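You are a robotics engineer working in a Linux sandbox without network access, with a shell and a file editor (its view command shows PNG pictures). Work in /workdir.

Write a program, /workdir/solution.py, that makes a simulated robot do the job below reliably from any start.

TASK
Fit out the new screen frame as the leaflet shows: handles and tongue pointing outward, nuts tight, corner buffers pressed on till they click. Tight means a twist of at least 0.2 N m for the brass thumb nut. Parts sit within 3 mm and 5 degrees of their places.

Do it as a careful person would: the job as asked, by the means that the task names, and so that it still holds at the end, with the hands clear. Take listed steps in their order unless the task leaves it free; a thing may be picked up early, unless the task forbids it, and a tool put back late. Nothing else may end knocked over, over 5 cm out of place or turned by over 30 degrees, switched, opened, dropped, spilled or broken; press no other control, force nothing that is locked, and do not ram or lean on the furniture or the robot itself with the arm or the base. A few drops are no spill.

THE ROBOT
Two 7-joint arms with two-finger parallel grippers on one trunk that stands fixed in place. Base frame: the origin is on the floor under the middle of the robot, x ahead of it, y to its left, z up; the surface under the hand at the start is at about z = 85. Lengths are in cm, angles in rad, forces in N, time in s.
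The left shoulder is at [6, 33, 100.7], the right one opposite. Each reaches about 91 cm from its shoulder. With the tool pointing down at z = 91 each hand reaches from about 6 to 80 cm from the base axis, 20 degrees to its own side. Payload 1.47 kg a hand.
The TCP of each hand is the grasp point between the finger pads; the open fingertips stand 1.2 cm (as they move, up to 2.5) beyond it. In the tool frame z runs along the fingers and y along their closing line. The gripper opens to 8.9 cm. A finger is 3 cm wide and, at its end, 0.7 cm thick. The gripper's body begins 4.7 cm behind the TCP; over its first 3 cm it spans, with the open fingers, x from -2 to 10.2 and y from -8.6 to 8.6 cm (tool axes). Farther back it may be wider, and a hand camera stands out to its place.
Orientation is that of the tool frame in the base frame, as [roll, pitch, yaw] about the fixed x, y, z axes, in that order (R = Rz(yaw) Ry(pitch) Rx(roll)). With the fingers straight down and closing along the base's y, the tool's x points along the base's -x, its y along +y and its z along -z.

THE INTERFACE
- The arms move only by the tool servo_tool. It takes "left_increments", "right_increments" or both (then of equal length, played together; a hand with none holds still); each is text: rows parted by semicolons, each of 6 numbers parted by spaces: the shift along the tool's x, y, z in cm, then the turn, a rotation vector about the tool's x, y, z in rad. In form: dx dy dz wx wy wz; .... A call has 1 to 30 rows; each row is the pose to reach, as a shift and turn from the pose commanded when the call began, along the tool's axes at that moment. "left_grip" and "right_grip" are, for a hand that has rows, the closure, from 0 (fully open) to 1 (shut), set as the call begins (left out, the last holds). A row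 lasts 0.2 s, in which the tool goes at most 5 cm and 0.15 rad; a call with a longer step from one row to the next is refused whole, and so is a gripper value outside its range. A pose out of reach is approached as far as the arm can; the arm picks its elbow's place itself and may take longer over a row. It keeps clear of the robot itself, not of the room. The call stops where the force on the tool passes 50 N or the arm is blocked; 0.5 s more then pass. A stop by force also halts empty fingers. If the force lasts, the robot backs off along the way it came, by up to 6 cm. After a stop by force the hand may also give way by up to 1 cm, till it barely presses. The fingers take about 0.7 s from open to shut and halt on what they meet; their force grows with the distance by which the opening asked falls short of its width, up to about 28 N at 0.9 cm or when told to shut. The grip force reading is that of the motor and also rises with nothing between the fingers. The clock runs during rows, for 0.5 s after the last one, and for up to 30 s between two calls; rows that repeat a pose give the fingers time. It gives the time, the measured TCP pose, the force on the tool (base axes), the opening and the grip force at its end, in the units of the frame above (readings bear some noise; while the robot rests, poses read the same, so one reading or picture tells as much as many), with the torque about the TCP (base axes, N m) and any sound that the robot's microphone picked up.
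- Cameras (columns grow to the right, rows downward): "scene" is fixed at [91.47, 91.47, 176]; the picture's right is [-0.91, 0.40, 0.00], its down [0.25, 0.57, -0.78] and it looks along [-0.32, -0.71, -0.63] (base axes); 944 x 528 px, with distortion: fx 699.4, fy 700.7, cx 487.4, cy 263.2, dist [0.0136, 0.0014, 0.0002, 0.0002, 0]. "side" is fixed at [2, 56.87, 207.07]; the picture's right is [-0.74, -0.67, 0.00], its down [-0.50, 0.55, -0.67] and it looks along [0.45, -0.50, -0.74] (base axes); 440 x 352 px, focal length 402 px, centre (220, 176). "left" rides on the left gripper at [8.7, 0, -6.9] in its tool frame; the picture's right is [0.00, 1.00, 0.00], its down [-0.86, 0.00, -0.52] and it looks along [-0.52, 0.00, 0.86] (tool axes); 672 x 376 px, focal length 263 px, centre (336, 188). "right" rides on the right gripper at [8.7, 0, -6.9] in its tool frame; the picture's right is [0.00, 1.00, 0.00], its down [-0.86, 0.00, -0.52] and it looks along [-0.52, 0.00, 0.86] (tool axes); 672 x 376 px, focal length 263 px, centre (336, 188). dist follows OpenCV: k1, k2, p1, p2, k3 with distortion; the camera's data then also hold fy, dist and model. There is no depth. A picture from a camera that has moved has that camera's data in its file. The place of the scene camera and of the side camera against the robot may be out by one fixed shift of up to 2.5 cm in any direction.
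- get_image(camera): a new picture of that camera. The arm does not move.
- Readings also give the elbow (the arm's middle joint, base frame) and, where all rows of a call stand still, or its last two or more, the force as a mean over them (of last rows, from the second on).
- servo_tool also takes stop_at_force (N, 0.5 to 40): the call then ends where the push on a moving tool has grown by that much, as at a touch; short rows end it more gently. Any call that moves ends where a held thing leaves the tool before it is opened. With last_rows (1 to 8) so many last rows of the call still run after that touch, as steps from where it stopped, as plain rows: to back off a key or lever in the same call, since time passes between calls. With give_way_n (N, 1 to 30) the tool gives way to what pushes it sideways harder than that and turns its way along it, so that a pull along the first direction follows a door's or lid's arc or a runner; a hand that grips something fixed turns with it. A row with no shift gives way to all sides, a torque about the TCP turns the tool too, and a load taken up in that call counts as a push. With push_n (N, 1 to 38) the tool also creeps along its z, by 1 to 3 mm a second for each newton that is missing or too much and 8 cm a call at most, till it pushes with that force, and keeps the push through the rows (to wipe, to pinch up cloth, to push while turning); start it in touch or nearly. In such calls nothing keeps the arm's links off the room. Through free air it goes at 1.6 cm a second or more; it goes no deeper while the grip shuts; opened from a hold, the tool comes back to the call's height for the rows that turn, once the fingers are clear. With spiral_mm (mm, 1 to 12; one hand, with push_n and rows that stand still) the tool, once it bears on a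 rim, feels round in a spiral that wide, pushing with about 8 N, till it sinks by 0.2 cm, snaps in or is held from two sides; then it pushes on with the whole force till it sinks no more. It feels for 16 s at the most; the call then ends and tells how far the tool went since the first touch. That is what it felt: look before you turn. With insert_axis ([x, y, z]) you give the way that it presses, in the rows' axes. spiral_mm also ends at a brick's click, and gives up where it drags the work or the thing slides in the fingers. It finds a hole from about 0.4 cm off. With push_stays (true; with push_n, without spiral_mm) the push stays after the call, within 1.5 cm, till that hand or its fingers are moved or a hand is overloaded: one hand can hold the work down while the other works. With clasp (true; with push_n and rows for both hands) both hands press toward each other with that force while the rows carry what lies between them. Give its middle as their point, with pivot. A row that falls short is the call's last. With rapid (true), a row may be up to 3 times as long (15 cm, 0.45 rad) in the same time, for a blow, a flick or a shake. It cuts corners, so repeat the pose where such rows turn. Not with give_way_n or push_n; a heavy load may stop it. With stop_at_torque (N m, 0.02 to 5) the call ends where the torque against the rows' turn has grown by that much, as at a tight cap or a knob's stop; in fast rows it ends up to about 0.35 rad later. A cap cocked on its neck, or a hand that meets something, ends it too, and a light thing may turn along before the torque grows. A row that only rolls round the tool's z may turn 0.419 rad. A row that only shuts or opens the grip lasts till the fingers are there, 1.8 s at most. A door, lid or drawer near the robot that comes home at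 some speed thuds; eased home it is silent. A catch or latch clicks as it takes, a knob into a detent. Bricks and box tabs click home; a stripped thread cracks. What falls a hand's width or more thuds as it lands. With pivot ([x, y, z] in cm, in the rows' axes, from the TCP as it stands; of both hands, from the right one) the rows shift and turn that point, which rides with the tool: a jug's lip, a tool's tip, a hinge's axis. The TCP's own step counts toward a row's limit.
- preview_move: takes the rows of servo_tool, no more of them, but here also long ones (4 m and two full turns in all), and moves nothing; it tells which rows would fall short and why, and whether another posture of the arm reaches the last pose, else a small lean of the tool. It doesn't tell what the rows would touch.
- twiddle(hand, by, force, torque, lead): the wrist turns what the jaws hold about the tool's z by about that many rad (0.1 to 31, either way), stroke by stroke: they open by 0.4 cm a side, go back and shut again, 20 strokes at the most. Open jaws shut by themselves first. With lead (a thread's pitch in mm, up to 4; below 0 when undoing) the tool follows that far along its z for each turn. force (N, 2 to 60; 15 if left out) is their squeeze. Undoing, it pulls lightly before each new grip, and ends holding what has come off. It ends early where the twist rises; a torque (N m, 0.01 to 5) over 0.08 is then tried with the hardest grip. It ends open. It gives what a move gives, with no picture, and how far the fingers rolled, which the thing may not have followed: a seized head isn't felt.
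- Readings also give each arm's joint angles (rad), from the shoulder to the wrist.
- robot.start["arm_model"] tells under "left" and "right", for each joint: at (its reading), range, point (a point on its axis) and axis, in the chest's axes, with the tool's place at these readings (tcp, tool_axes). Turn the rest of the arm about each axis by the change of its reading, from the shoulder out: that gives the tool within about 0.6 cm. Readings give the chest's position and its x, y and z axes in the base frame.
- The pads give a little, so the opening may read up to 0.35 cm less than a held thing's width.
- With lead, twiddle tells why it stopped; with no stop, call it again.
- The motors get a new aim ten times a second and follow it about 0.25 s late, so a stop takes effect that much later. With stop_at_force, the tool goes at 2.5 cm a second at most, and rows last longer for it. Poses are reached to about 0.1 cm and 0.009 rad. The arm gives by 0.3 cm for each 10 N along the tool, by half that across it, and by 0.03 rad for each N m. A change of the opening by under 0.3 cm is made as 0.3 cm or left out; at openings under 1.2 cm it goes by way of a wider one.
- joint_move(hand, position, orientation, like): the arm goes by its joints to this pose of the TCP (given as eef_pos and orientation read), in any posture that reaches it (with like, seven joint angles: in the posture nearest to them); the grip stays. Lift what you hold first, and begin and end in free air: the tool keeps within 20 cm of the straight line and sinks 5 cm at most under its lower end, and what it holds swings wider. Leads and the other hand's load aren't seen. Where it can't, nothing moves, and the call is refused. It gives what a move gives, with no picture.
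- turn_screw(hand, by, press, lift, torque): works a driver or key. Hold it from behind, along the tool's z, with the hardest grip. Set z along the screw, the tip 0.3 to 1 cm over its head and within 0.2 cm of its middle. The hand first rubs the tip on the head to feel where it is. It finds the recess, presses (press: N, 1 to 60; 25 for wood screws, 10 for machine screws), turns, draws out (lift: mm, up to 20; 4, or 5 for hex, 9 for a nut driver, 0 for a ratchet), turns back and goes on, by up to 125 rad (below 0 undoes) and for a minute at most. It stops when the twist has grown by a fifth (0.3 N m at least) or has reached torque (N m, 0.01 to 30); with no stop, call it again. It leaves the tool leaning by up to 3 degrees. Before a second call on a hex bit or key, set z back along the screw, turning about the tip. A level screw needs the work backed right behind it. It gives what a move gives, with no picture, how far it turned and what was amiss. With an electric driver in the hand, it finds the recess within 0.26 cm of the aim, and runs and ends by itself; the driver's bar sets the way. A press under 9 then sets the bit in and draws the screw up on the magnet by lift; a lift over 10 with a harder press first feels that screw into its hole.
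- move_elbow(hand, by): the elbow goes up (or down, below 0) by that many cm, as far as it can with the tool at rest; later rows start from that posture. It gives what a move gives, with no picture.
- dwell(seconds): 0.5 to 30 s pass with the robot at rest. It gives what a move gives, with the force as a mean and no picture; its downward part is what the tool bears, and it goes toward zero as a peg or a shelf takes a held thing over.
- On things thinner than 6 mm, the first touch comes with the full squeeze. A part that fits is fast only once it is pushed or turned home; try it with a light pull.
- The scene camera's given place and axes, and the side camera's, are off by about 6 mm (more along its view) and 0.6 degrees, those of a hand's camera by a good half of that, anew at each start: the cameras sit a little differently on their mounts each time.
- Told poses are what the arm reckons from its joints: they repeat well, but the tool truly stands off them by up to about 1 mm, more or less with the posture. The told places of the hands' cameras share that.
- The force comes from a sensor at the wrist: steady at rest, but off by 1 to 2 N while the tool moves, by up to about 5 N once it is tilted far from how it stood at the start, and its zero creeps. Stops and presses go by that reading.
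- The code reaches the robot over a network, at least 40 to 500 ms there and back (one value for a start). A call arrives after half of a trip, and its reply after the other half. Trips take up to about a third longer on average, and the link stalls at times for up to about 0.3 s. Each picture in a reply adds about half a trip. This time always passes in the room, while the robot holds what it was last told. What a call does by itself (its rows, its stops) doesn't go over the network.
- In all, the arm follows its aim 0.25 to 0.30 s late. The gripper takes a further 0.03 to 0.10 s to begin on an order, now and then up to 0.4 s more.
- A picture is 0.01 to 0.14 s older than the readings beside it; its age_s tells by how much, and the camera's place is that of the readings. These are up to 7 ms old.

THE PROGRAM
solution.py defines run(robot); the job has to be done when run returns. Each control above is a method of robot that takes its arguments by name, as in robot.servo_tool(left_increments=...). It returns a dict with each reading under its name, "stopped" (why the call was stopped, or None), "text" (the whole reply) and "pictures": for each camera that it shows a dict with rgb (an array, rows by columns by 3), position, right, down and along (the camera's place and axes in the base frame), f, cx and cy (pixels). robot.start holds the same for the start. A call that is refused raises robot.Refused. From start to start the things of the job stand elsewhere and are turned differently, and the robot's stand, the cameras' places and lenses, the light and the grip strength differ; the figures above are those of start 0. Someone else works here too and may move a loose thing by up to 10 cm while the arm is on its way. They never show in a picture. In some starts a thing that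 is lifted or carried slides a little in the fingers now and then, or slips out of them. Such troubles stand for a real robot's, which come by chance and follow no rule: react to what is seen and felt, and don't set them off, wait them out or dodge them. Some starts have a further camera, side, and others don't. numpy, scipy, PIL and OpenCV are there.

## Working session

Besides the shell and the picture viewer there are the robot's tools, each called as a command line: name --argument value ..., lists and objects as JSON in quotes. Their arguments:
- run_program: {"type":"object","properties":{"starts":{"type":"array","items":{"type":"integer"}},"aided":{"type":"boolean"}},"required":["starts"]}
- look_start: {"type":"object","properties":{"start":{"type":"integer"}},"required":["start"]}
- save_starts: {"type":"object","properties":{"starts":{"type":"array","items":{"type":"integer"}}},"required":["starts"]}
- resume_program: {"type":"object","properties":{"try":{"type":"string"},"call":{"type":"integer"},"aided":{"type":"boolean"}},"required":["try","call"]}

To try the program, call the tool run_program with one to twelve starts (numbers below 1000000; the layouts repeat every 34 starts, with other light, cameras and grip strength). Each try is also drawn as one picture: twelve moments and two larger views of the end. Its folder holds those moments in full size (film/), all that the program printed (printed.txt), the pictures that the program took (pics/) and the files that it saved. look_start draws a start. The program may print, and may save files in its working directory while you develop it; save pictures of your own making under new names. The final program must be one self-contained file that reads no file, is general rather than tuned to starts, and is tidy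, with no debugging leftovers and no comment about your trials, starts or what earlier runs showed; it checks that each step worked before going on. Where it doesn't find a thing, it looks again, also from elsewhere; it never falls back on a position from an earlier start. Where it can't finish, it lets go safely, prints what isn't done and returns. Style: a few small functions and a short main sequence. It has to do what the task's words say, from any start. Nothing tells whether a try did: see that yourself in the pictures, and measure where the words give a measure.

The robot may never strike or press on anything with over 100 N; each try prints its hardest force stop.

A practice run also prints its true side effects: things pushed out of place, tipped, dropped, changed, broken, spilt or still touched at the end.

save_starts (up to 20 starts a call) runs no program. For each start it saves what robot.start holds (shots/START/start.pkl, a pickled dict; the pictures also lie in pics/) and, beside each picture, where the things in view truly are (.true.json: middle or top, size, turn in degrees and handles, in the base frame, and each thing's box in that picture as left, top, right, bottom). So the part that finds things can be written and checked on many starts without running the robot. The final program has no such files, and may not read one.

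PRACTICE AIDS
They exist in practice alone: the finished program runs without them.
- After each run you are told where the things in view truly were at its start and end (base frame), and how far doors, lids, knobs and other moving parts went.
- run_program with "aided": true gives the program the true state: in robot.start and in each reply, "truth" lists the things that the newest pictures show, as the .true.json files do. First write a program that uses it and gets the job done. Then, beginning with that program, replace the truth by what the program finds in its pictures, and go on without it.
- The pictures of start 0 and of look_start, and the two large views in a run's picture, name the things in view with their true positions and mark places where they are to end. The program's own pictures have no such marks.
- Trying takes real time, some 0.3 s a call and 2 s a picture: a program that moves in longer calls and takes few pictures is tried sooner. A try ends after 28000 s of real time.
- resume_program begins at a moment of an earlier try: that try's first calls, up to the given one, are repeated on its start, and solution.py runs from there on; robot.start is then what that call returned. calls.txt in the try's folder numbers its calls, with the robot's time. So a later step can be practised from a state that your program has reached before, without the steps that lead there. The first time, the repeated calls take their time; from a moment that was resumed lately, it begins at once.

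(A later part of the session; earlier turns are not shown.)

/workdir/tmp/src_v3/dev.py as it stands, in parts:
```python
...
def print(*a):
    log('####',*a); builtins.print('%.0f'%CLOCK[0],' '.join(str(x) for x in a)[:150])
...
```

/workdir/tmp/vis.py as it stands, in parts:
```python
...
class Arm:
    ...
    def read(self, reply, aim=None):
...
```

run_program --starts '[82,83,84,85,86,87,88,89,90,91,92,93]'

```text
start 82: the program ran to its end; ended at 1171 s after 571 calls; force stops 0; side effects: none; picture: runs/036_start82/film.png
truly, at the start (base frame, cm): screen handle middle [74.0, 32.5, 87.6], turned -90.0 degrees; screen handle middle [74.0, 22.2, 87.6], turned -90.0 degrees; register tongue middle [75.8, -25.0, 86.8], turned 180.0 degrees; brass thumb nut middle [67.0, -19.0, 87.0], turned -90.0 degrees; brass thumb nut middle [67.0, -25.0, 87.0], turned -90.0 degrees; brass thumb nut middle [67.0, -31.0, 87.0], turned -90.0 degrees; corner buffer middle [61.0, 34.5, 87.8], turned -90.0 degrees; corner buffer middle [61.0, -19.0, 87.8], turned -90.0 degrees; corner buffer middle [61.0, -25.0, 87.8], turned -90.0 degrees; corner buffer middle [61.0, -31.0, 87.8], turned -90.0 degrees; front panel of the first station middle [42.7, -68.2, 85.0], its own corners [[38.8, -52.5, 85.0], [38.4, -82.5, 85.0], [49.0, -84.9, 85.0], [50.2, -53.1, 85.0]], 100% lying open; small squeegee middle [53.7, 57.0, 88.4], turned -90.0 degrees; first near wing screw middle [18.8, -69.6, 87.5], turned to 0.0 degrees (shut 0.0, open 180.0); first near register stop middle [19.2, -69.6, 84.3], slid to 0.0 (shut -4.0, open 4.0); middle panel of the first station middle [58.9, -69.7, 85.0], its own corners [[55.0, -54.2, 85.0], [54.7, -84.0, 85.0],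 [65.1, -86.0, 85.0], [66.4, -55.0, 85.0]], 100% lying open; sample screen middle [72.5, 57.0, 86.3], turned -90.0 degrees
truly, at the end (base frame, cm): screen handle middle [67.5, 14.3, 89.2], turned 90.0 degrees; screen handle middle [67.4, -12.3, 89.2], turned -90.0 degrees; register tongue middle [56.0, 1.0, 89.2], turned -180.0 degrees; brass thumb nut middle [67.5, 12.3, 90.6], turned -142.0 degrees; brass thumb nut middle [67.4, -10.3, 90.6], turned -93.0 degrees; brass thumb nut middle [58.2, 1.0, 90.6], turned -106.0 degrees; corner buffer middle [76.8, 12.3, 90.2], turned -95.0 degrees; corner buffer middle [76.7, -10.3, 90.2], turned -84.0 degrees; corner buffer middle [58.2, 12.3, 90.2], turned -61.0 degrees; corner buffer middle [58.1, -10.3, 90.2], turned -61.0 degrees; small squeegee middle [53.7, 57.0, 88.4], turned -90.0 degrees; front panel of the first station middle [42.7, -68.2, 85.0], its own corners [[38.8, -52.5, 85.0], [38.4, -82.5, 85.0], [49.0, -84.9, 85.0], [50.2, -53.1, 85.0]], 100% lying open; first near wing screw middle [18.8, -69.6, 87.5], turned to 0.0 degrees (shut 0.0, open 180.0); middle panel of the first station middle [58.9, -69.7, 85.0], its own corners [[55.0, -54.2, 85.0], [54.7, -84.0, 85.0], [65.1, -86.0, 85.0], [66.4, -55.0, 85.0]], 100% lying open; sample screen middle [72.5, 57.0, 86.3], turned -90.0 degrees; first near register stop middle [19.2, -69.6, 84.3], slid to 0.0 (shut -4.0, open 4.0)
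truly, parts that move: first near wing screw turns from 0 (shut) to 180 (open) degrees: 0 at the start, 0 to 0 on the way, 0 at the end; first near register stop slides from -40 (shut) to 40 (open) mm: 0 at the start, 0 to 0 on the way, 0 at the end
Setback with the left handle: the part has slipped out of the fingers
The frame is fitted out.

start 83: the program ran to its end; ended at 1231 s after 604 calls; force stops 0; side effects: none; picture: runs/036_start83/film.png
truly, at the start (base frame, cm): screen handle middle [74.0, 32.5, 87.6], turned -90.0 degrees; screen handle middle [74.0, 22.2, 87.6], turned -90.0 degrees; register tongue middle [75.8, -25.0, 86.8], turned 180.0 degrees; brass thumb nut middle [67.0, -19.0, 87.0], turned -90.0 degrees; brass thumb nut middle [67.0, -25.0, 87.0], turned -90.0 degrees; brass thumb nut middle [67.0, -31.0, 87.0], turned -90.0 degrees; corner buffer middle [61.0, 34.5, 87.8], turned -90.0 degrees; corner buffer middle [61.0, -19.0, 87.8], turned -90.0 degrees; corner buffer middle [61.0, -25.0, 87.8], turned -90.0 degrees; corner buffer middle [61.0, -31.0, 87.8], turned -90.0 degrees
truly, at the end (base frame, cm): screen handle middle [67.5, 14.3, 89.2], turned 90.0 degrees; screen handle middle [67.5, -12.3, 89.2], turned -90.0 degrees; register tongue middle [56.0, 1.0, 89.2], turned 180.0 degrees; brass thumb nut middle [67.5, 12.3, 90.6], turned -94.0 degrees; brass thumb nut middle [58.2, 1.0, 90.6], turned -151.0 degrees; brass thumb nut middle [67.5, -10.3, 90.6], turned -106.0 degrees; corner buffer middle [76.8, 12.3, 90.2], turned -113.0 degrees; corner buffer middle [76.8, -10.3, 90.2], turned -99.0 degrees; corner buffer middle [58.2, 12.3, 90.2], turned -49.0 degrees; corner buffer middle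 [58.2, -10.3, 90.2], turned -69.0 degrees; small squeegee middle [53.7, 57.0, 88.4], turned -90.0 degrees; front panel of the first station middle [42.7, -68.2, 85.0], its own corners [[38.8, -52.5, 85.0], [38.4, -82.5, 85.0], [49.0, -84.9, 85.0], [50.2, -53.1, 85.0]], 100% lying open; first near wing screw middle [18.8, -69.6, 87.5], turned to 0.0 degrees (shut 0.0, open 180.0); middle panel of the first station middle [58.9, -69.7, 85.0], its own corners [[55.0, -54.2, 85.0], [54.7, -84.0, 85.0], [65.1, -86.0, 85.0], [66.4, -55.0, 85.0]], 100% lying open; sample screen middle [72.5, 57.0, 86.3], turned -90.0 degrees
truly, parts that move: first near wing screw turns from 0 (shut) to 180 (open) degrees: 0 at the start, 0 to 0 on the way, 0 at the end; first near register stop slides from -40 (shut) to 40 (open) mm: 0 at the start, 0 to 0 on the way, 0 at the end
Setback with the right nut: the part has slipped out of the fingers
Setback with the left nut: the part has slipped out of the fingers
The frame is fitted out.

start 84: the program ran to its end; ended at 975 s after 541 calls; force stops 0; side effects: none; picture: runs/036_start84/film.png
truly, at the start (base frame, cm): screen handle middle [74.0, 32.5, 87.6], turned -90.0 degrees; screen handle middle [74.0, 22.2, 87.6], turned -90.0 degrees; register tongue middle [75.8, -25.0, 86.8], turned 180.0 degrees; brass thumb nut middle [67.0, -19.0, 87.0], turned -90.0 degrees; brass thumb nut middle [67.0, -25.0, 87.0], turned -90.0 degrees; brass thumb nut middle [67.0, -31.0, 87.0], turned -90.0 degrees; corner buffer middle [61.0, 34.5, 87.8], turned -90.0 degrees; corner buffer middle [61.0, -19.0, 87.8], turned -90.0 degrees; corner buffer middle [61.0, -25.0, 87.8], turned -90.0 degrees; corner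 buffer middle [61.0, -31.0, 87.8], turned -90.0 degrees; front panel of the first station middle [42.7, -68.2, 85.0], its own corners [[38.8, -52.5, 85.0], [38.4, -82.5, 85.0], [49.0, -84.9, 85.0], [50.2, -53.1, 85.0]], 100% lying open; first near register stop middle [19.2, -69.6, 84.3], slid to 0.0 (shut -4.0, open 4.0); middle panel of the first station middle [58.9, -69.7, 85.0], its own corners [[55.0, -54.2, 85.0], [54.7, -84.0, 85.0], [65.1, -86.0, 85.0], [66.4, -55.0, 85.0]], 100% lying open
truly, at the end (base frame, cm): screen handle middle [67.5, 14.2, 89.2], turned 90.0 degrees; screen handle middle [67.5, -12.3, 89.2], turned -90.0 degrees; register tongue middle [56.0, 1.0, 89.2], turned 180.0 degrees; brass thumb nut middle [67.5, 12.2, 90.6], turned -154.0 degrees; brass thumb nut middle [67.5, -10.4, 90.6], turned -101.0 degrees; brass thumb nut middle [58.2, 1.0, 90.6], turned -98.0 degrees; corner buffer middle [76.8, 12.2, 90.2], turned -96.0 degrees; corner buffer middle [58.2, 12.3, 90.2], turned -42.0 degrees; corner buffer middle [76.8, -10.4, 90.2], turned -97.0 degrees; corner buffer middle [58.2, -10.3, 90.2], turned -83.0 degrees; small squeegee middle [53.7, 57.0, 88.4], turned -90.0 degrees; front panel of the first station middle [42.7, -68.2, 85.0], its own corners [[38.8, -52.5, 85.0], [38.4, -82.5, 85.0], [49.0, -84.9, 85.0], [50.2, -53.1, 85.0]], 100% lying open; first near wing screw middle [18.8, -69.6, 87.5], turned to 0.0 degrees (shut 0.0, open 180.0); middle panel of the first station middle [58.9, -69.7, 85.0], its own corners [[55.0, -54.2, 85.0], [54.7, -84.0, 85.0], [65.1, -86.0, 85.0], [66.4, -55.0, 85.0]], 100% lying open; sample screen middle [72.5, 57.0, 86.3], turned -90.0 degrees; first near register stop middle [19.2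, -69.6, 84.3], slid to 0.0 (shut -4.0, open 4.0)
truly, parts that move: first near register stop slides from -40 (shut) to 40 (open) mm: 0 at the start, 0 to 0 on the way, 0 at the end; first near wing screw turns from 0 (shut) to 180 (open) degrees: 0 at the start, 0 to 0 on the way, 0 at the end
The frame is fitted out.

start 85: the program ran to its end; ended at 930 s after 566 calls; force stops 0; side effects: none; picture: runs/036_start85/film.png
truly, at the start (base frame, cm): screen handle middle [74.0, 32.5, 87.6], turned -90.0 degrees; screen handle middle [74.0, 22.2, 87.6], turned -90.0 degrees; register tongue middle [75.8, -25.0, 86.8], turned 180.0 degrees; brass thumb nut middle [67.0, -19.0, 87.0], turned -90.0 degrees; brass thumb nut middle [67.0, -25.0, 87.0], turned -90.0 degrees; brass thumb nut middle [67.0, -31.0, 87.0], turned -90.0 degrees; corner buffer middle [61.0, 34.5, 87.8], turned -90.0 degrees; corner buffer middle [61.0, -19.0, 87.8], turned -90.0 degrees; corner buffer middle [61.0, -25.0, 87.8], turned -90.0 degrees; corner buffer middle [61.0, -31.0, 87.8], turned -90.0 degrees; front panel of the first station middle [42.7, -68.2, 85.0], its own corners [[38.8, -52.5, 85.0], [38.4, -82.5, 85.0], [49.0, -84.9, 85.0], [50.2, -53.1, 85.0]], 100% lying open; first near wing screw middle [18.8, -69.6, 87.5], turned to 0.0 degrees (shut 0.0, open 180.0); small squeegee middle [53.7, 57.0, 88.4], turned -90.0 degrees; first near register stop middle [19.2, -69.6, 84.3], slid to 0.0 (shut -4.0, open 4.0); middle panel of the first station middle [58.9, -69.7, 85.0], its own corners [[55.0, -54.2, 85.0], [54.7, -84.0, 85.0], [65.1, -86.0, 85.0], [66.4, -55.0, 85.0]], 100% lying open
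truly, at the end (base frame, cm): screen handle middle [67.5, 14.3, 89.2], turned 90.0 degrees; screen handle middle [67.5, -12.2, 89.2], turned -90.0 degrees; register tongue middle [56.0, 1.0, 89.2], turned -180.0 degrees; brass thumb nut middle [67.4, 12.3, 90.6], turned -151.0 degrees; brass thumb nut middle [67.4, -10.3, 90.6], turned -92.0 degrees; brass thumb nut middle [58.1, 1.0, 90.6], turned -103.0 degrees; corner buffer middle [58.1, 12.3, 90.2], turned -107.0 degrees; corner buffer middle [76.7, 12.3, 90.2], turned -73.0 degrees; corner buffer middle [76.7, -10.3, 90.2], turned -76.0 degrees; corner buffer middle [58.1, -10.3, 90.2], turned -66.0 degrees; small squeegee middle [53.7, 57.0, 88.4], turned -90.0 degrees; front panel of the first station middle [42.7, -68.2, 85.0], its own corners [[38.8, -52.5, 85.0], [38.4, -82.5, 85.0], [49.0, -84.9, 85.0], [50.2, -53.1, 85.0]], 100% lying open; first near wing screw middle [18.8, -69.6, 87.5], turned to 0.0 degrees (shut 0.0, open 180.0); middle panel of the first station middle [58.9, -69.7, 85.0], its own corners [[55.0, -54.2, 85.0], [54.7, -84.0, 85.0], [65.1, -86.0, 85.0], [66.4, -55.0, 85.0]], 100% lying open; sample screen middle [72.5, 57.0, 86.3], turned -90.0 degrees; first near register stop middle [19.2, -69.6, 84.3], slid to 0.0 (shut -4.0, open 4.0)
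truly, parts that move: first near wing screw turns from 0 (shut) to 180 (open) degrees: 0 at the start, 0 to 0 on the way, 0 at the end; first near register stop slides from -40 (shut) to 40 (open) mm: 0 at the start, 0 to 0 on the way, 0 at the end
Setback with the far left buffer: the buffer is no longer there
The frame is fitted out.

start 86: the program ran to its end; ended at 934 s after 541 calls; force stops 0; side effects: none; picture: runs/036_start86/film.png
truly, at the start (base frame, cm): screen handle middle [74.0, 32.5, 87.6], turned -90.0 degrees; screen handle middle [74.0, 22.2, 87.6], turned -90.0 degrees; register tongue middle [75.8, -25.0, 86.8], turned 180.0 degrees; brass thumb nut middle [67.0, -19.0, 87.0], turned -90.0 degrees; brass thumb nut middle [67.0, -25.0, 87.0], turned -90.0 degrees; brass thumb nut middle [67.0, -31.0, 87.0], turned -90.0 degrees; corner buffer middle [61.0, 34.5, 87.8], turned -90.0 degrees; corner buffer middle [61.0, -19.0, 87.8], turned -90.0 degrees; corner buffer middle [61.0, -25.0, 87.8], turned -90.0 degrees; corner buffer middle [61.0, -31.0, 87.8], turned -90.0 degrees; small squeegee middle [53.7, 57.0, 88.4], turned -90.0 degrees
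truly, at the end (base frame, cm): screen handle middle [67.5, 14.3, 89.2], turned 90.0 degrees; screen handle middle [67.4, -12.3, 89.2], turned -90.0 degrees; register tongue middle [56.0, 1.0, 89.2], turned 180.0 degrees; brass thumb nut middle [67.5, 12.3, 90.6], turned -163.0 degrees; brass thumb nut middle [67.5, -10.3, 90.6], turned -117.0 degrees; brass thumb nut middle [58.2, 1.0, 90.6], turned -111.0 degrees; corner buffer middle [76.8, 12.3, 90.2], turned -97.0 degrees; corner buffer middle [76.8, -10.3, 90.2], turned -93.0 degrees; corner buffer middle [58.2, 12.3, 90.2], turned -53.0 degrees; corner buffer middle [58.2, -10.3, 90.2], turned -62.0 degrees; small squeegee middle [53.7, 57.0, 88.4], turned -90.0 degrees; front panel of the first station middle [42.7, -68.2, 85.0], its own corners [[38.8, -52.5, 85.0], [38.4, -82.5, 85.0], [49.0, -84.9, 85.0], [50.2, -53.1, 85.0]], 100% lying open; first near wing screw middle [18.8, -69.6, 87.5], turned to 0.0 degrees (shut 0.0, open 180.0); middle panel of the first station middle [58.9, -69.7, 85.0], its own corners [[55.0, -54.2, 85.0], [54.7, -84.0, 85.0], [65.1, -86.0, 85.0], [66.4, -55.0, 85.0]], 100% lying open; sample screen middle [72.5, 57.0, 86.3], turned -90.0 degrees; first near register stop middle [19.2, -69.6, 84.3], slid to 0.0 (shut -4.0, open 4.0)
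truly, parts that move: first near wing screw turns from 0 (shut) to 180 (open) degrees: 0 at the start, 0 to 0 on the way, 0 at the end; first near register stop slides from -40 (shut) to 40 (open) mm: 0 at the start, 0 to 0 on the way, 0 at the end
The frame is fitted out.

start 87: the program ran to its end; ended at 900 s after 540 calls; force stops 0; side effects: none; picture: runs/036_start87/film.png
truly, at the start (base frame, cm): screen handle middle [74.0, 32.5, 87.6], turned -90.0 degrees; screen handle middle [74.0, 22.2, 87.6], turned -90.0 degrees; register tongue middle [75.8, -25.0, 86.8], turned 180.0 degrees; brass thumb nut middle [67.0, -19.0, 87.0], turned -90.0 degrees; brass thumb nut middle [67.0, -25.0, 87.0], turned -90.0 degrees; brass thumb nut middle [67.0, -31.0, 87.0], turned -90.0 degrees; corner buffer middle [61.0, 34.5, 87.8], turned -90.0 degrees; corner buffer middle [61.0, -19.0, 87.8], turned -90.0 degrees; corner buffer middle [61.0, -25.0, 87.8], turned -90.0 degrees; corner buffer middle [61.0, -31.0, 87.8], turned -90.0 degrees; small squeegee middle [53.7, 57.0, 88.4], turned -90.0 degrees; front panel of the first station middle [42.7, -68.2, 85.0], its own corners [[38.8, -52.5, 85.0], [38.4, -82.5, 85.0], [49.0, -84.9, 85.0], [50.2, -53.1, 85.0]], 100% lying open; first near wing screw middle [18.8, -69.6, 87.5], turned to 0.0 degrees (shut 0.0, open 180.0); first near register stop middle [19.2, -69.6, 84.3], slid to 0.0 (shut -4.0, open 4.0); middle panel of the first station middle [58.9, -69.7, 85.0], its own corners [[55.0, -54.2, 85.0], [54.7, -84.0, 85.0], [65.1, -86.0, 85.0], [66.4, -55.0, 85.0]], 100% lying open; sample screen middle [72.5, 57.0, 86.3], turned -90.0 degrees
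truly, at the end (base frame, cm): screen handle middle [67.4, 14.3, 89.2], turned 90.0 degrees; screen handle middle [67.4, -12.3, 89.2], turned -90.0 degrees; register tongue middle [55.9, 1.0, 89.2], turned -180.0 degrees; brass thumb nut middle [67.5, 12.3, 90.6], turned -163.0 degrees; brass thumb nut middle [67.4, -10.3, 90.6], turned -105.0 degrees; brass thumb nut middle [58.2, 1.0, 90.6], turned -91.0 degrees; corner buffer middle [76.8, 12.3, 90.2], turned -86.0 degrees; corner buffer middle [58.1, -10.3, 90.2], turned -60.0 degrees; corner buffer middle [76.7, -10.3, 90.2], turned -93.0 degrees; corner buffer middle [58.2, 12.3, 90.2], turned -42.0 degrees; small squeegee middle [53.7, 57.0, 88.4], turned -90.0 degrees; front panel of the first station middle [42.7, -68.2, 85.0], its own corners [[38.8, -52.5, 85.0], [38.4, -82.5, 85.0], [49.0, -84.9, 85.0], [50.2, -53.1, 85.0]], 100% lying open; first near wing screw middle [18.8, -69.6, 87.5], turned to 0.0 degrees (shut 0.0, open 180.0); middle panel of the first station middle [58.9, -69.7, 85.0], its own corners [[55.0, -54.2, 85.0], [54.7, -84.0, 85.0], [65.1, -86.0, 85.0], [66.4, -55.0, 85.0]], 100% lying open; sample screen middle [72.5, 57.0, 86.3], turned -90.0 degrees; first near register stop middle [19.2, -69.6, 84.3], slid to 0.0 (shut -4.0, open 4.0)
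truly, parts that move: first near wing screw turns from 0 (shut) to 180 (open) degrees: 0 at the start, 0 to 0 on the way, 0 at the end; first near register stop slides from -40 (shut) to 40 (open) mm: 0 at the start, 0 to 0 on the way, 0 at the end
The frame is fitted out.

start 88: the program ran to its end; ended at 1168 s after 572 calls; force stops 0; side effects: none; picture: runs/036_start88/film.png
truly, at the start (base frame, cm): screen handle middle [74.0, 32.5, 87.6], turned -90.0 degrees; screen handle middle [74.0, 22.2, 87.6], turned -90.0 degrees; register tongue middle [75.8, -25.0, 86.8], turned 180.0 degrees; brass thumb nut middle [67.0, -19.0, 87.0], turned -90.0 degrees; brass thumb nut middle [67.0, -25.0, 87.0], turned -90.0 degrees; brass thumb nut middle [67.0, -31.0, 87.0], turned -90.0 degrees; corner buffer middle [61.0, 34.5, 87.8], turned -90.0 degrees; corner buffer middle [61.0, -19.0, 87.8], turned -90.0 degrees; corner buffer middle [61.0, -25.0, 87.8], turned -90.0 degrees; corner buffer middle [61.0, -31.0, 87.8], turned -90.0 degrees; front panel of the first station middle [42.7, -68.2, 85.0], its own corners [[38.8, -52.5, 85.0], [38.4, -82.5, 85.0], [49.0, -84.9, 85.0], [50.2, -53.1, 85.0]], 100% lying open; first near register stop middle [19.2, -69.6, 84.3], slid to 0.0 (shut -4.0, open 4.0); middle panel of the first station middle [58.9, -69.7, 85.0], its own corners [[55.0, -54.2, 85.0], [54.7, -84.0, 85.0], [65.1, -86.0, 85.0], [66.4, -55.0, 85.0]], 100% lying open; screen parts board middle [65.0, 1.0, 86.0], turned -90.0 degrees; new screen frame middle [67.5, 1.0, 88.3], turned -90.0 degrees
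truly, at the end (base frame, cm): screen handle middle [67.4, 14.3, 89.2], turned 90.0 degrees; screen handle middle [67.5, -12.2, 89.2], turned -90.0 degrees; register tongue middle [56.0, 1.0, 89.2], turned -180.0 degrees; brass thumb nut middle [67.5, 12.3, 90.6], turned -164.0 degrees; brass thumb nut middle [67.5, -10.3, 90.6], turned -95.0 degrees; brass thumb nut middle [58.2, 1.0, 90.6], turned -89.0 degrees; corner buffer middle [76.8, 12.3, 90.2], turned -88.0 degrees; corner buffer middle [58.2, 12.3, 90.2], turned -53.0 degrees; corner buffer middle [58.2, -10.3, 90.2], turned -63.0 degrees; corner buffer middle [76.8, -10.3, 90.2], turned -73.0 degrees; small squeegee middle [53.7, 57.0, 88.4], turned -90.0 degrees; front panel of the first station middle [42.7, -68.2, 85.0], its own corners [[38.8, -52.5, 85.0], [38.4, -82.5, 85.0], [49.0, -84.9, 85.0], [50.2, -53.1, 85.0]], 100% lying open; first near wing screw middle [18.8, -69.6, 87.5], turned to 0.0 degrees (shut 0.0, open 180.0); middle panel of the first station middle [58.9, -69.7, 85.0], its own corners [[55.0, -54.2, 85.0], [54.7, -84.0, 85.0], [65.1, -86.0, 85.0], [66.4, -55.0, 85.0]], 100% lying open; sample screen middle [72.5, 57.0, 86.3], turned -90.0 degrees; first near register stop middle [19.2, -69.6, 84.3], slid to 0.0 (shut -4.0, open 4.0)
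truly, parts that move: first near register stop slides from -40 (shut) to 40 (open) mm: 0 at the start, 0 to 0 on the way, 0 at the end; first near wing screw turns from 0 (shut) to 180 (open) degrees: 0 at the start, 0 to 0 on the way, 0 at the end
Setback with the far right buffer: the buffer is no longer there
The frame is fitted out.

start 89: the program ran to its end; ended at 1033 s after 540 calls; force stops 0; side effects: none; picture: runs/036_start89/film.png
truly, at the start (base frame, cm): screen handle middle [74.0, 32.5, 87.6], turned -90.0 degrees; screen handle middle [74.0, 22.2, 87.6], turned -90.0 degrees; register tongue middle [75.8, -25.0, 86.8], turned 180.0 degrees; brass thumb nut middle [67.0, -19.0, 87.0], turned -90.0 degrees; brass thumb nut middle [67.0, -25.0, 87.0], turned -90.0 degrees; brass thumb nut middle [67.0, -31.0, 87.0], turned -90.0 degrees; corner buffer middle [61.0, 34.5, 87.8], turned -90.0 degrees; corner buffer middle [61.0, -19.0, 87.8], turned -90.0 degrees; corner buffer middle [61.0, -25.0, 87.8], turned -90.0 degrees; corner buffer middle [61.0, -31.0, 87.8], turned -90.0 degrees; front panel of the first station middle [42.7, -68.2, 85.0], its own corners [[38.8, -52.5, 85.0], [38.4, -82.5, 85.0], [49.0, -84.9, 85.0], [50.2, -53.1, 85.0]], 100% lying open; first near wing screw middle [18.8, -69.6, 87.5], turned to 0.0 degrees (shut 0.0, open 180.0); first near register stop middle [19.2, -69.6, 84.3], slid to 0.0 (shut -4.0, open 4.0); middle panel of the first station middle [58.9, -69.7, 85.0], its own corners [[55.0, -54.2, 85.0], [54.7, -84.0, 85.0], [65.1, -86.0, 85.0], [66.4, -55.0, 85.0]], 100% lying open; screen parts board middle [65.0, 1.0, 86.0], turned -90.0 degrees; new screen frame middle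 [67.5, 1.0, 88.3], turned -90.0 degrees
truly, at the end (base frame, cm): screen handle middle [67.4, 14.2, 89.2], turned 90.0 degrees; screen handle middle [67.4, -12.3, 89.2], turned -90.0 degrees; register tongue middle [55.9, 0.9, 89.2], turned 180.0 degrees; brass thumb nut middle [67.5, 12.3, 90.6], turned -148.0 degrees; brass thumb nut middle [67.4, -10.3, 90.6], turned -115.0 degrees; brass thumb nut middle [58.2, 1.0, 90.6], turned -87.0 degrees; corner buffer middle [76.8, 12.3, 90.2], turned -107.0 degrees; corner buffer middle [58.1, -10.3, 90.2], turned -73.0 degrees; corner buffer middle [76.7, -10.3, 90.2], turned -72.0 degrees; corner buffer middle [58.2, 12.3, 90.2], turned -61.0 degrees; small squeegee middle [53.7, 57.0, 88.4], turned -90.0 degrees; front panel of the first station middle [42.7, -68.2, 85.0], its own corners [[38.8, -52.5, 85.0], [38.4, -82.5, 85.0], [49.0, -84.9, 85.0], [50.2, -53.1, 85.0]], 100% lying open; first near wing screw middle [18.8, -69.6, 87.5], turned to 0.0 degrees (shut 0.0, open 180.0); middle panel of the first station middle [58.9, -69.7, 85.0], its own corners [[55.0, -54.2, 85.0], [54.7, -84.0, 85.0], [65.1, -86.0, 85.0], [66.4, -55.0, 85.0]], 100% lying open; sample screen middle [72.5, 57.0, 86.3], turned -90.0 degrees; first near register stop middle [19.2, -69.6, 84.3], slid to 0.0 (shut -4.0, open 4.0)
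truly, parts that move: first near wing screw turns from 0 (shut) to 180 (open) degrees: 0 at the start, 0 to 0 on the way, 0 at the end; first near register stop slides from -40 (shut) to 40 (open) mm: 0 at the start, 0 to 0 on the way, 0 at the end
The frame is fitted out.

start 90: the program ran to its end; ended at 974 s after 543 calls; force stops 0; side effects: none; picture: runs/036_start90/film.png
truly, at the start (base frame, cm): screen handle middle [74.0, 32.5, 87.6], turned -90.0 degrees; screen handle middle [74.0, 22.2, 87.6], turned -90.0 degrees; register tongue middle [75.8, -25.0, 86.8], turned 180.0 degrees; brass thumb nut middle [67.0, -19.0, 87.0], turned -90.0 degrees; brass thumb nut middle [67.0, -25.0, 87.0], turned -90.0 degrees; brass thumb nut middle [67.0, -31.0, 87.0], turned -90.0 degrees; corner buffer middle [61.0, 34.5, 87.8], turned -90.0 degrees; corner buffer middle [61.0, -19.0, 87.8], turned -90.0 degrees; corner buffer middle [61.0, -25.0, 87.8], turned -90.0 degrees; corner buffer middle [61.0, -31.0, 87.8], turned -90.0 degrees; front panel of the first station middle [42.7, -68.2, 85.0], its own corners [[38.8, -52.5, 85.0], [38.4, -82.5, 85.0], [49.0, -84.9, 85.0], [50.2, -53.1, 85.0]], 100% lying open; first near wing screw middle [18.8, -69.6, 87.5], turned to 0.0 degrees (shut 0.0, open 180.0); first near register stop middle [19.2, -69.6, 84.3], slid to 0.0 (shut -4.0, open 4.0); middle panel of the first station middle [58.9, -69.7, 85.0], its own corners [[55.0, -54.2, 85.0], [54.7, -84.0, 85.0], [65.1, -86.0, 85.0], [66.4, -55.0, 85.0]], 100% lying open; screen parts board middle [65.0, 1.0, 86.0], turned -90.0 degrees; new screen frame middle [67.5, 1.0, 88.3], turned -90.0 degrees
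truly, at the end (base frame, cm): screen handle middle [67.4, 14.2, 89.2], turned 90.0 degrees; screen handle middle [67.4, -12.3, 89.2], turned -90.0 degrees; register tongue middle [55.9, 0.9, 89.2], turned 180.0 degrees; brass thumb nut middle [67.4, 12.3, 90.6], turned -148.0 degrees; brass thumb nut middle [67.4, -10.3, 90.6], turned -117.0 degrees; brass thumb nut middle [58.1, 1.0, 90.6], turned -106.0 degrees; corner buffer middle [76.7, 12.3, 90.2], turned -107.0 degrees; corner buffer middle [76.7, -10.3, 90.2], turned -88.0 degrees; corner buffer middle [58.1, 12.3, 90.2], turned -43.0 degrees; corner buffer middle [58.1, -10.3, 90.2], turned -55.0 degrees; small squeegee middle [53.7, 57.0, 88.4], turned -90.0 degrees; front panel of the first station middle [42.7, -68.2, 85.0], its own corners [[38.8, -52.5, 85.0], [38.4, -82.5, 85.0], [49.0, -84.9, 85.0], [50.2, -53.1, 85.0]], 100% lying open; first near wing screw middle [18.8, -69.6, 87.5], turned to 0.0 degrees (shut 0.0, open 180.0); middle panel of the first station middle [58.9, -69.7, 85.0], its own corners [[55.0, -54.2, 85.0], [54.7, -84.0, 85.0], [65.1, -86.0, 85.0], [66.4, -55.0, 85.0]], 100% lying open; sample screen middle [72.5, 57.0, 86.3], turned -90.0 degrees; first near register stop middle [19.2, -69.6, 84.3], slid to 0.0 (shut -4.0, open 4.0)
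truly, parts that move: first near wing screw turns from 0 (shut) to 180 (open) degrees: 0 at the start, 0 to 0 on the way, 0 at the end; first near register stop slides from -40 (shut) to 40 (open) mm: 0 at the start, 0 to 0 on the way, 0 at the end
The frame is fitted out.

start 91: the program ran to its end; ended at 900 s after 542 calls; force stops 0; side effects: none; picture: runs/036_start91/film.png
truly, at the start (base frame, cm): screen handle middle [74.0, 32.5, 87.6], turned -90.0 degrees; screen handle middle [74.0, 22.2, 87.6], turned -90.0 degrees; register tongue middle [75.8, -25.0, 86.8], turned 180.0 degrees; brass thumb nut middle [67.0, -19.0, 87.0], turned -90.0 degrees; brass thumb nut middle [67.0, -25.0, 87.0], turned -90.0 degrees; brass thumb nut middle [67.0, -31.0, 87.0], turned -90.0 degrees; corner buffer middle [61.0, 34.5, 87.8], turned -90.0 degrees; corner buffer middle [61.0, -19.0, 87.8], turned -90.0 degrees; corner buffer middle [61.0, -25.0, 87.8], turned -90.0 degrees; corner buffer middle [61.0, -31.0, 87.8], turned -90.0 degrees; small squeegee middle [53.7, 57.0, 88.4], turned -90.0 degrees; front panel of the first station middle [42.7, -68.2, 85.0], its own corners [[38.8, -52.5, 85.0], [38.4, -82.5, 85.0], [49.0, -84.9, 85.0], [50.2, -53.1, 85.0]], 100% lying open; first near register stop middle [19.2, -69.6, 84.3], slid to 0.0 (shut -4.0, open 4.0); middle panel of the first station middle [58.9, -69.7, 85.0], its own corners [[55.0, -54.2, 85.0], [54.7, -84.0, 85.0], [65.1, -86.0, 85.0], [66.4, -55.0, 85.0]], 100% lying open
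truly, at the end (base frame, cm): screen handle middle [67.5, 14.3, 89.2], turned 90.0 degrees; screen handle middle [67.4, -12.3, 89.2], turned -90.0 degrees; register tongue middle [56.0, 1.0, 89.2], turned 180.0 degrees; brass thumb nut middle [67.5, 12.3, 90.6], turned -168.0 degrees; brass thumb nut middle [67.5, -10.3, 90.6], turned -115.0 degrees; corner buffer middle [76.8, 12.3, 90.2], turned -126.0 degrees; corner buffer middle [58.2, 12.3, 90.2], turned -61.0 degrees; corner buffer middle [76.8, -10.3, 90.2], turned -83.0 degrees; corner buffer middle [58.2, -10.3, 90.2], turned -77.0 degrees; small squeegee middle [53.7, 57.0, 88.4], turned -90.0 degrees; front panel of the first station middle [42.7, -68.2, 85.0], its own corners [[38.8, -52.5, 85.0], [38.4, -82.5, 85.0], [49.0, -84.9, 85.0], [50.2, -53.1, 85.0]], 100% lying open; first near wing screw middle [18.8, -69.6, 87.5], turned to 0.0 degrees (shut 0.0, open 180.0); middle panel of the first station middle [58.9, -69.7, 85.0], its own corners [[55.0, -54.2, 85.0], [54.7, -84.0, 85.0], [65.1, -86.0, 85.0], [66.4, -55.0, 85.0]], 100% lying open; sample screen middle [72.5, 57.0, 86.3], turned -90.0 degrees; first near register stop middle [19.2, -69.6, 84.3], slid to 0.0 (shut -4.0, open 4.0)
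truly, parts that move: first near register stop slides from -40 (shut) to 40 (open) mm: 0 at the start, 0 to 0 on the way, 0 at the end; first near wing screw turns from 0 (shut) to 180 (open) degrees: 0 at the start, 0 to 0 on the way, 0 at the end
The frame is fitted out.

start 92: the program ran to its end; ended at 1017 s after 600 calls; force stops 0; side effects: none; picture: runs/036_start92/film.png
truly, at the start (base frame, cm): screen handle middle [74.0, 32.5, 87.6], turned -90.0 degrees; screen handle middle [74.0, 22.2, 87.6], turned -90.0 degrees; register tongue middle [75.8, -25.0, 86.8], turned 180.0 degrees; brass thumb nut middle [67.0, -19.0, 87.0], turned -90.0 degrees; brass thumb nut middle [67.0, -25.0, 87.0], turned -90.0 degrees; brass thumb nut middle [67.0, -31.0, 87.0], turned -90.0 degrees; corner buffer middle [61.0, 34.5, 87.8], turned -90.0 degrees; corner buffer middle [61.0, -19.0, 87.8], turned -90.0 degrees; corner buffer middle [61.0, -25.0, 87.8], turned -90.0 degrees; corner buffer middle [61.0, -31.0, 87.8], turned -90.0 degrees; front panel of the first station middle [42.7, -68.2, 85.0], its own corners [[38.8, -52.5, 85.0], [38.4, -82.5, 85.0], [49.0, -84.9, 85.0], [50.2, -53.1, 85.0]], 100% lying open; first near wing screw middle [18.8, -69.6, 87.5], turned to 0.0 degrees (shut 0.0, open 180.0); first near register stop middle [19.2, -69.6, 84.3], slid to 0.0 (shut -4.0, open 4.0); middle panel of the first station middle [58.9, -69.7, 85.0], its own corners [[55.0, -54.2, 85.0], [54.7, -84.0, 85.0], [65.1, -86.0, 85.0], [66.4, -55.0, 85.0]], 100% lying open
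truly, at the end (base frame, cm): screen handle middle [67.4, -12.3, 89.2], turned -90.0 degrees; screen handle middle [67.4, 14.2, 89.2], turned 90.0 degrees; register tongue middle [55.9, 0.9, 89.2], turned -180.0 degrees; brass thumb nut middle [67.4, 12.2, 90.6], turned -149.0 degrees; brass thumb nut middle [67.4, -10.4, 90.6], turned -105.0 degrees; brass thumb nut middle [58.1, 0.9, 90.6], turned -88.0 degrees; corner buffer middle [76.7, 12.2, 90.2], turned -112.0 degrees; corner buffer middle [76.7, -10.4, 90.2], turned -94.0 degrees; corner buffer middle [58.1, -10.4, 90.2], turned -38.0 degrees; corner buffer middle [58.1, 12.2, 90.2], turned -39.0 degrees; small squeegee middle [53.7, 57.0, 88.4], turned -90.0 degrees; front panel of the first station middle [42.7, -68.2, 85.0], its own corners [[38.8, -52.5, 85.0], [38.4, -82.5, 85.0], [49.0, -84.9, 85.0], [50.2, -53.1, 85.0]], 100% lying open; first near wing screw middle [18.8, -69.6, 87.5], turned to 0.0 degrees (shut 0.0, open 180.0); middle panel of the first station middle [58.9, -69.7, 85.0], its own corners [[55.0, -54.2, 85.0], [54.7, -84.0, 85.0], [65.1, -86.0, 85.0], [66.4, -55.0, 85.0]], 100% lying open; sample screen middle [72.5, 57.0, 86.3], turned -90.0 degrees; first near register stop middle [19.2, -69.6, 84.3], slid to 0.0 (shut -4.0, open 4.0)
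truly, parts that move: first near wing screw turns from 0 (shut) to 180 (open) degrees: 0 at the start, 0 to 0 on the way, 0 at the end; first near register stop slides from -40 (shut) to 40 (open) mm: 0 at the start, 0 to 0 on the way, 0 at the end
Setback with the left handle: the part has slipped out of the fingers
Setback with the near left buffer: the buffer is no longer there
The frame is fitted out.

start 93: the program ran to its end; ended at 967 s after 540 calls; force stops 0; side effects: none; picture: runs/036_start93/film.png
truly, at the start (base frame, cm): screen handle middle [74.0, 32.5, 87.6], turned -90.0 degrees; screen handle middle [74.0, 22.2, 87.6], turned -90.0 degrees; register tongue middle [75.8, -25.0, 86.8], turned 180.0 degrees; brass thumb nut middle [67.0, -19.0, 87.0], turned -90.0 degrees; brass thumb nut middle [67.0, -25.0, 87.0], turned -90.0 degrees; brass thumb nut middle [67.0, -31.0, 87.0], turned -90.0 degrees; corner buffer middle [61.0, 34.5, 87.8], turned -90.0 degrees; corner buffer middle [61.0, -19.0, 87.8], turned -90.0 degrees; corner buffer middle [61.0, -25.0, 87.8], turned -90.0 degrees; corner buffer middle [61.0, -31.0, 87.8], turned -90.0 degrees; front panel of the first station middle [42.7, -68.2, 85.0], its own corners [[38.8, -52.4, 85.0], [38.4, -82.5, 85.0], [49.0, -84.9, 85.0], [50.2, -53.0, 85.0]], 100% lying open; first near wing screw middle [18.8, -69.6, 87.5], turned to 0.0 degrees (shut 0.0, open 180.0); first near register stop middle [19.3, -69.6, 84.3], slid to 0.0 (shut -4.0, open 4.0); middle panel of the first station middle [59.0, -69.7, 85.0], its own corners [[55.0, -54.1, 85.0], [54.7, -84.0, 85.0], [65.1, -86.0, 85.0], [66.4, -55.0, 85.0]], 100% lying open; screen parts board middle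 [65.0, 1.0, 86.0], turned -90.0 degrees
truly, at the end (base frame, cm): screen handle middle [67.5, 14.3, 89.2], turned 90.0 degrees; screen handle middle [67.5, -12.3, 89.2], turned -89.0 degrees; register tongue middle [56.0, 1.0, 89.2], turned -180.0 degrees; brass thumb nut middle [67.5, 12.3, 90.6], turned -106.0 degrees; brass thumb nut middle [67.5, -10.3, 90.6], turned -98.0 degrees; brass thumb nut middle [58.2, 1.0, 90.6], turned -86.0 degrees; corner buffer middle [76.8, 12.3, 90.2], turned -107.0 degrees; corner buffer middle [58.2, 12.3, 90.2], turned -65.0 degrees; corner buffer middle [76.8, -10.3, 90.2], turned -96.0 degrees; corner buffer middle [58.2, -10.3, 90.2], turned -61.0 degrees; small squeegee middle [53.7, 57.0, 88.4], turned -90.0 degrees; front panel of the first station middle [42.7, -68.2, 85.0], its own corners [[38.8, -52.4, 85.0], [38.4, -82.5, 85.0], [49.0, -84.9, 85.0], [50.2, -53.0, 85.0]], 100% lying open; first near wing screw middle [18.8, -69.6, 87.5], turned to 0.0 degrees (shut 0.0, open 180.0); middle panel of the first station middle [59.0, -69.7, 85.0], its own corners [[55.0, -54.1, 85.0], [54.7, -84.0, 85.0], [65.1, -86.0, 85.0], [66.4, -55.0, 85.0]], 100% lying open; sample screen middle [72.5, 57.0, 86.3], turned -90.0 degrees
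truly, parts that move: first near wing screw turns from 0 (shut) to 180 (open) degrees: 0 at the start, 0 to 0 on the way, 0 at the end; first near register stop slides from -40 (shut) to 40 (open) mm: 0 at the start, 0 to 0 on the way, 0 at the end
The frame is fitted out.
```

```bash
cd /workdir; ls runs/036_start91/pics | grep png | tail -3; cp runs/036_start91/pics/$(ls runs/036_start91/pics | grep png | tail -1) tmp/a.png; grep -i twiddle runs/036_start91/calls.txt | cut -c1-220; for d in runs/036_start*; do echo $d $(grep -c -i twiddle $d/calls.txt) $(grep -c Setback $d/printed.txt); done; cmp solution.py tmp/vis.py && echo clean
```

```text
577_right.png
582_right.png
593_right.png
286 473.5 s twiddle
345 581.7 s twiddle
436 751.0 s twiddle
runs/036_start82 3 1
runs/036_start83 3 2
runs/036_start84 3 0
runs/036_start85 3 1
runs/036_start86 3 0
runs/036_start87 3 0
runs/036_start88 3 1
runs/036_start89 3 0
runs/036_start90 3 0
runs/036_start91 3 0
runs/036_start92 3 2
runs/036_start93 3 0
clean
```

View /workdir/tmp/a.png

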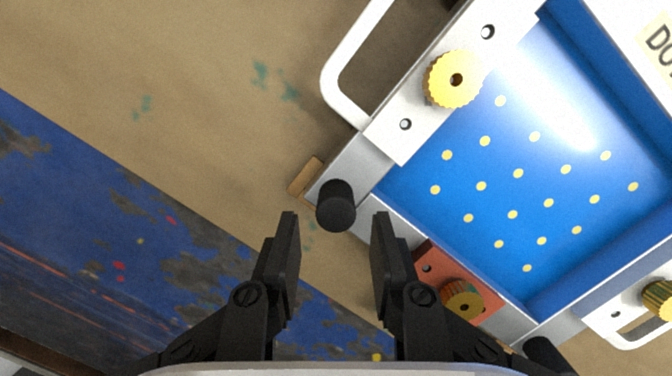

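```bash
cd /workdir && wc -l solution.py && cmp solution.py tmp/vis.py && echo same && python3 -c "import ast;ast.parse(open('solution.py').read());print('parses')" && grep -nE "open\(|pickle|truth|imread|imwrite|np\.load|np\.save" solution.py; ls -la solution.py; ls -d runs/036_* ; for d in runs/036_*/; do echo "== $d"; tail -n 3 $d/printed.txt; done
```

```text
957 solution.py
same
parses
-rw-r--r-- 1 agent agent 46351 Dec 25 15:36 solution.py
runs/036_start82
runs/036_start83
runs/036_start84
runs/036_start85
runs/036_start86
runs/036_start87
runs/036_start88
runs/036_start89
runs/036_start90
runs/036_start91
runs/036_start92
runs/036_start93
== runs/036_start82/
Setback with the left handle: the part has slipped out of the fingers
The frame is fitted out.
== runs/036_start83/
Setback with the right nut: the part has slipped out of the fingers
Setback with the left nut: the part has slipped out of the fingers
The frame is fitted out.
== runs/036_start84/
The frame is fitted out.
== runs/036_start85/
Setback with the far left buffer: the buffer is no longer there
The frame is fitted out.
== runs/036_start86/
The frame is fitted out.
== runs/036_start87/
The frame is fitted out.
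== runs/036_start88/
Setback with the far right buffer: the buffer is no longer there
The frame is fitted out.
== runs/036_start89/
The frame is fitted out.
== runs/036_start90/
The frame is fitted out.
== runs/036_start91/
The frame is fitted out.
== runs/036_start92/
Setback with the left handle: the part has slipped out of the fingers
Setback with the near left buffer: the buffer is no longer there
The frame is fitted out.
== runs/036_start93/
The frame is fitted out.
```

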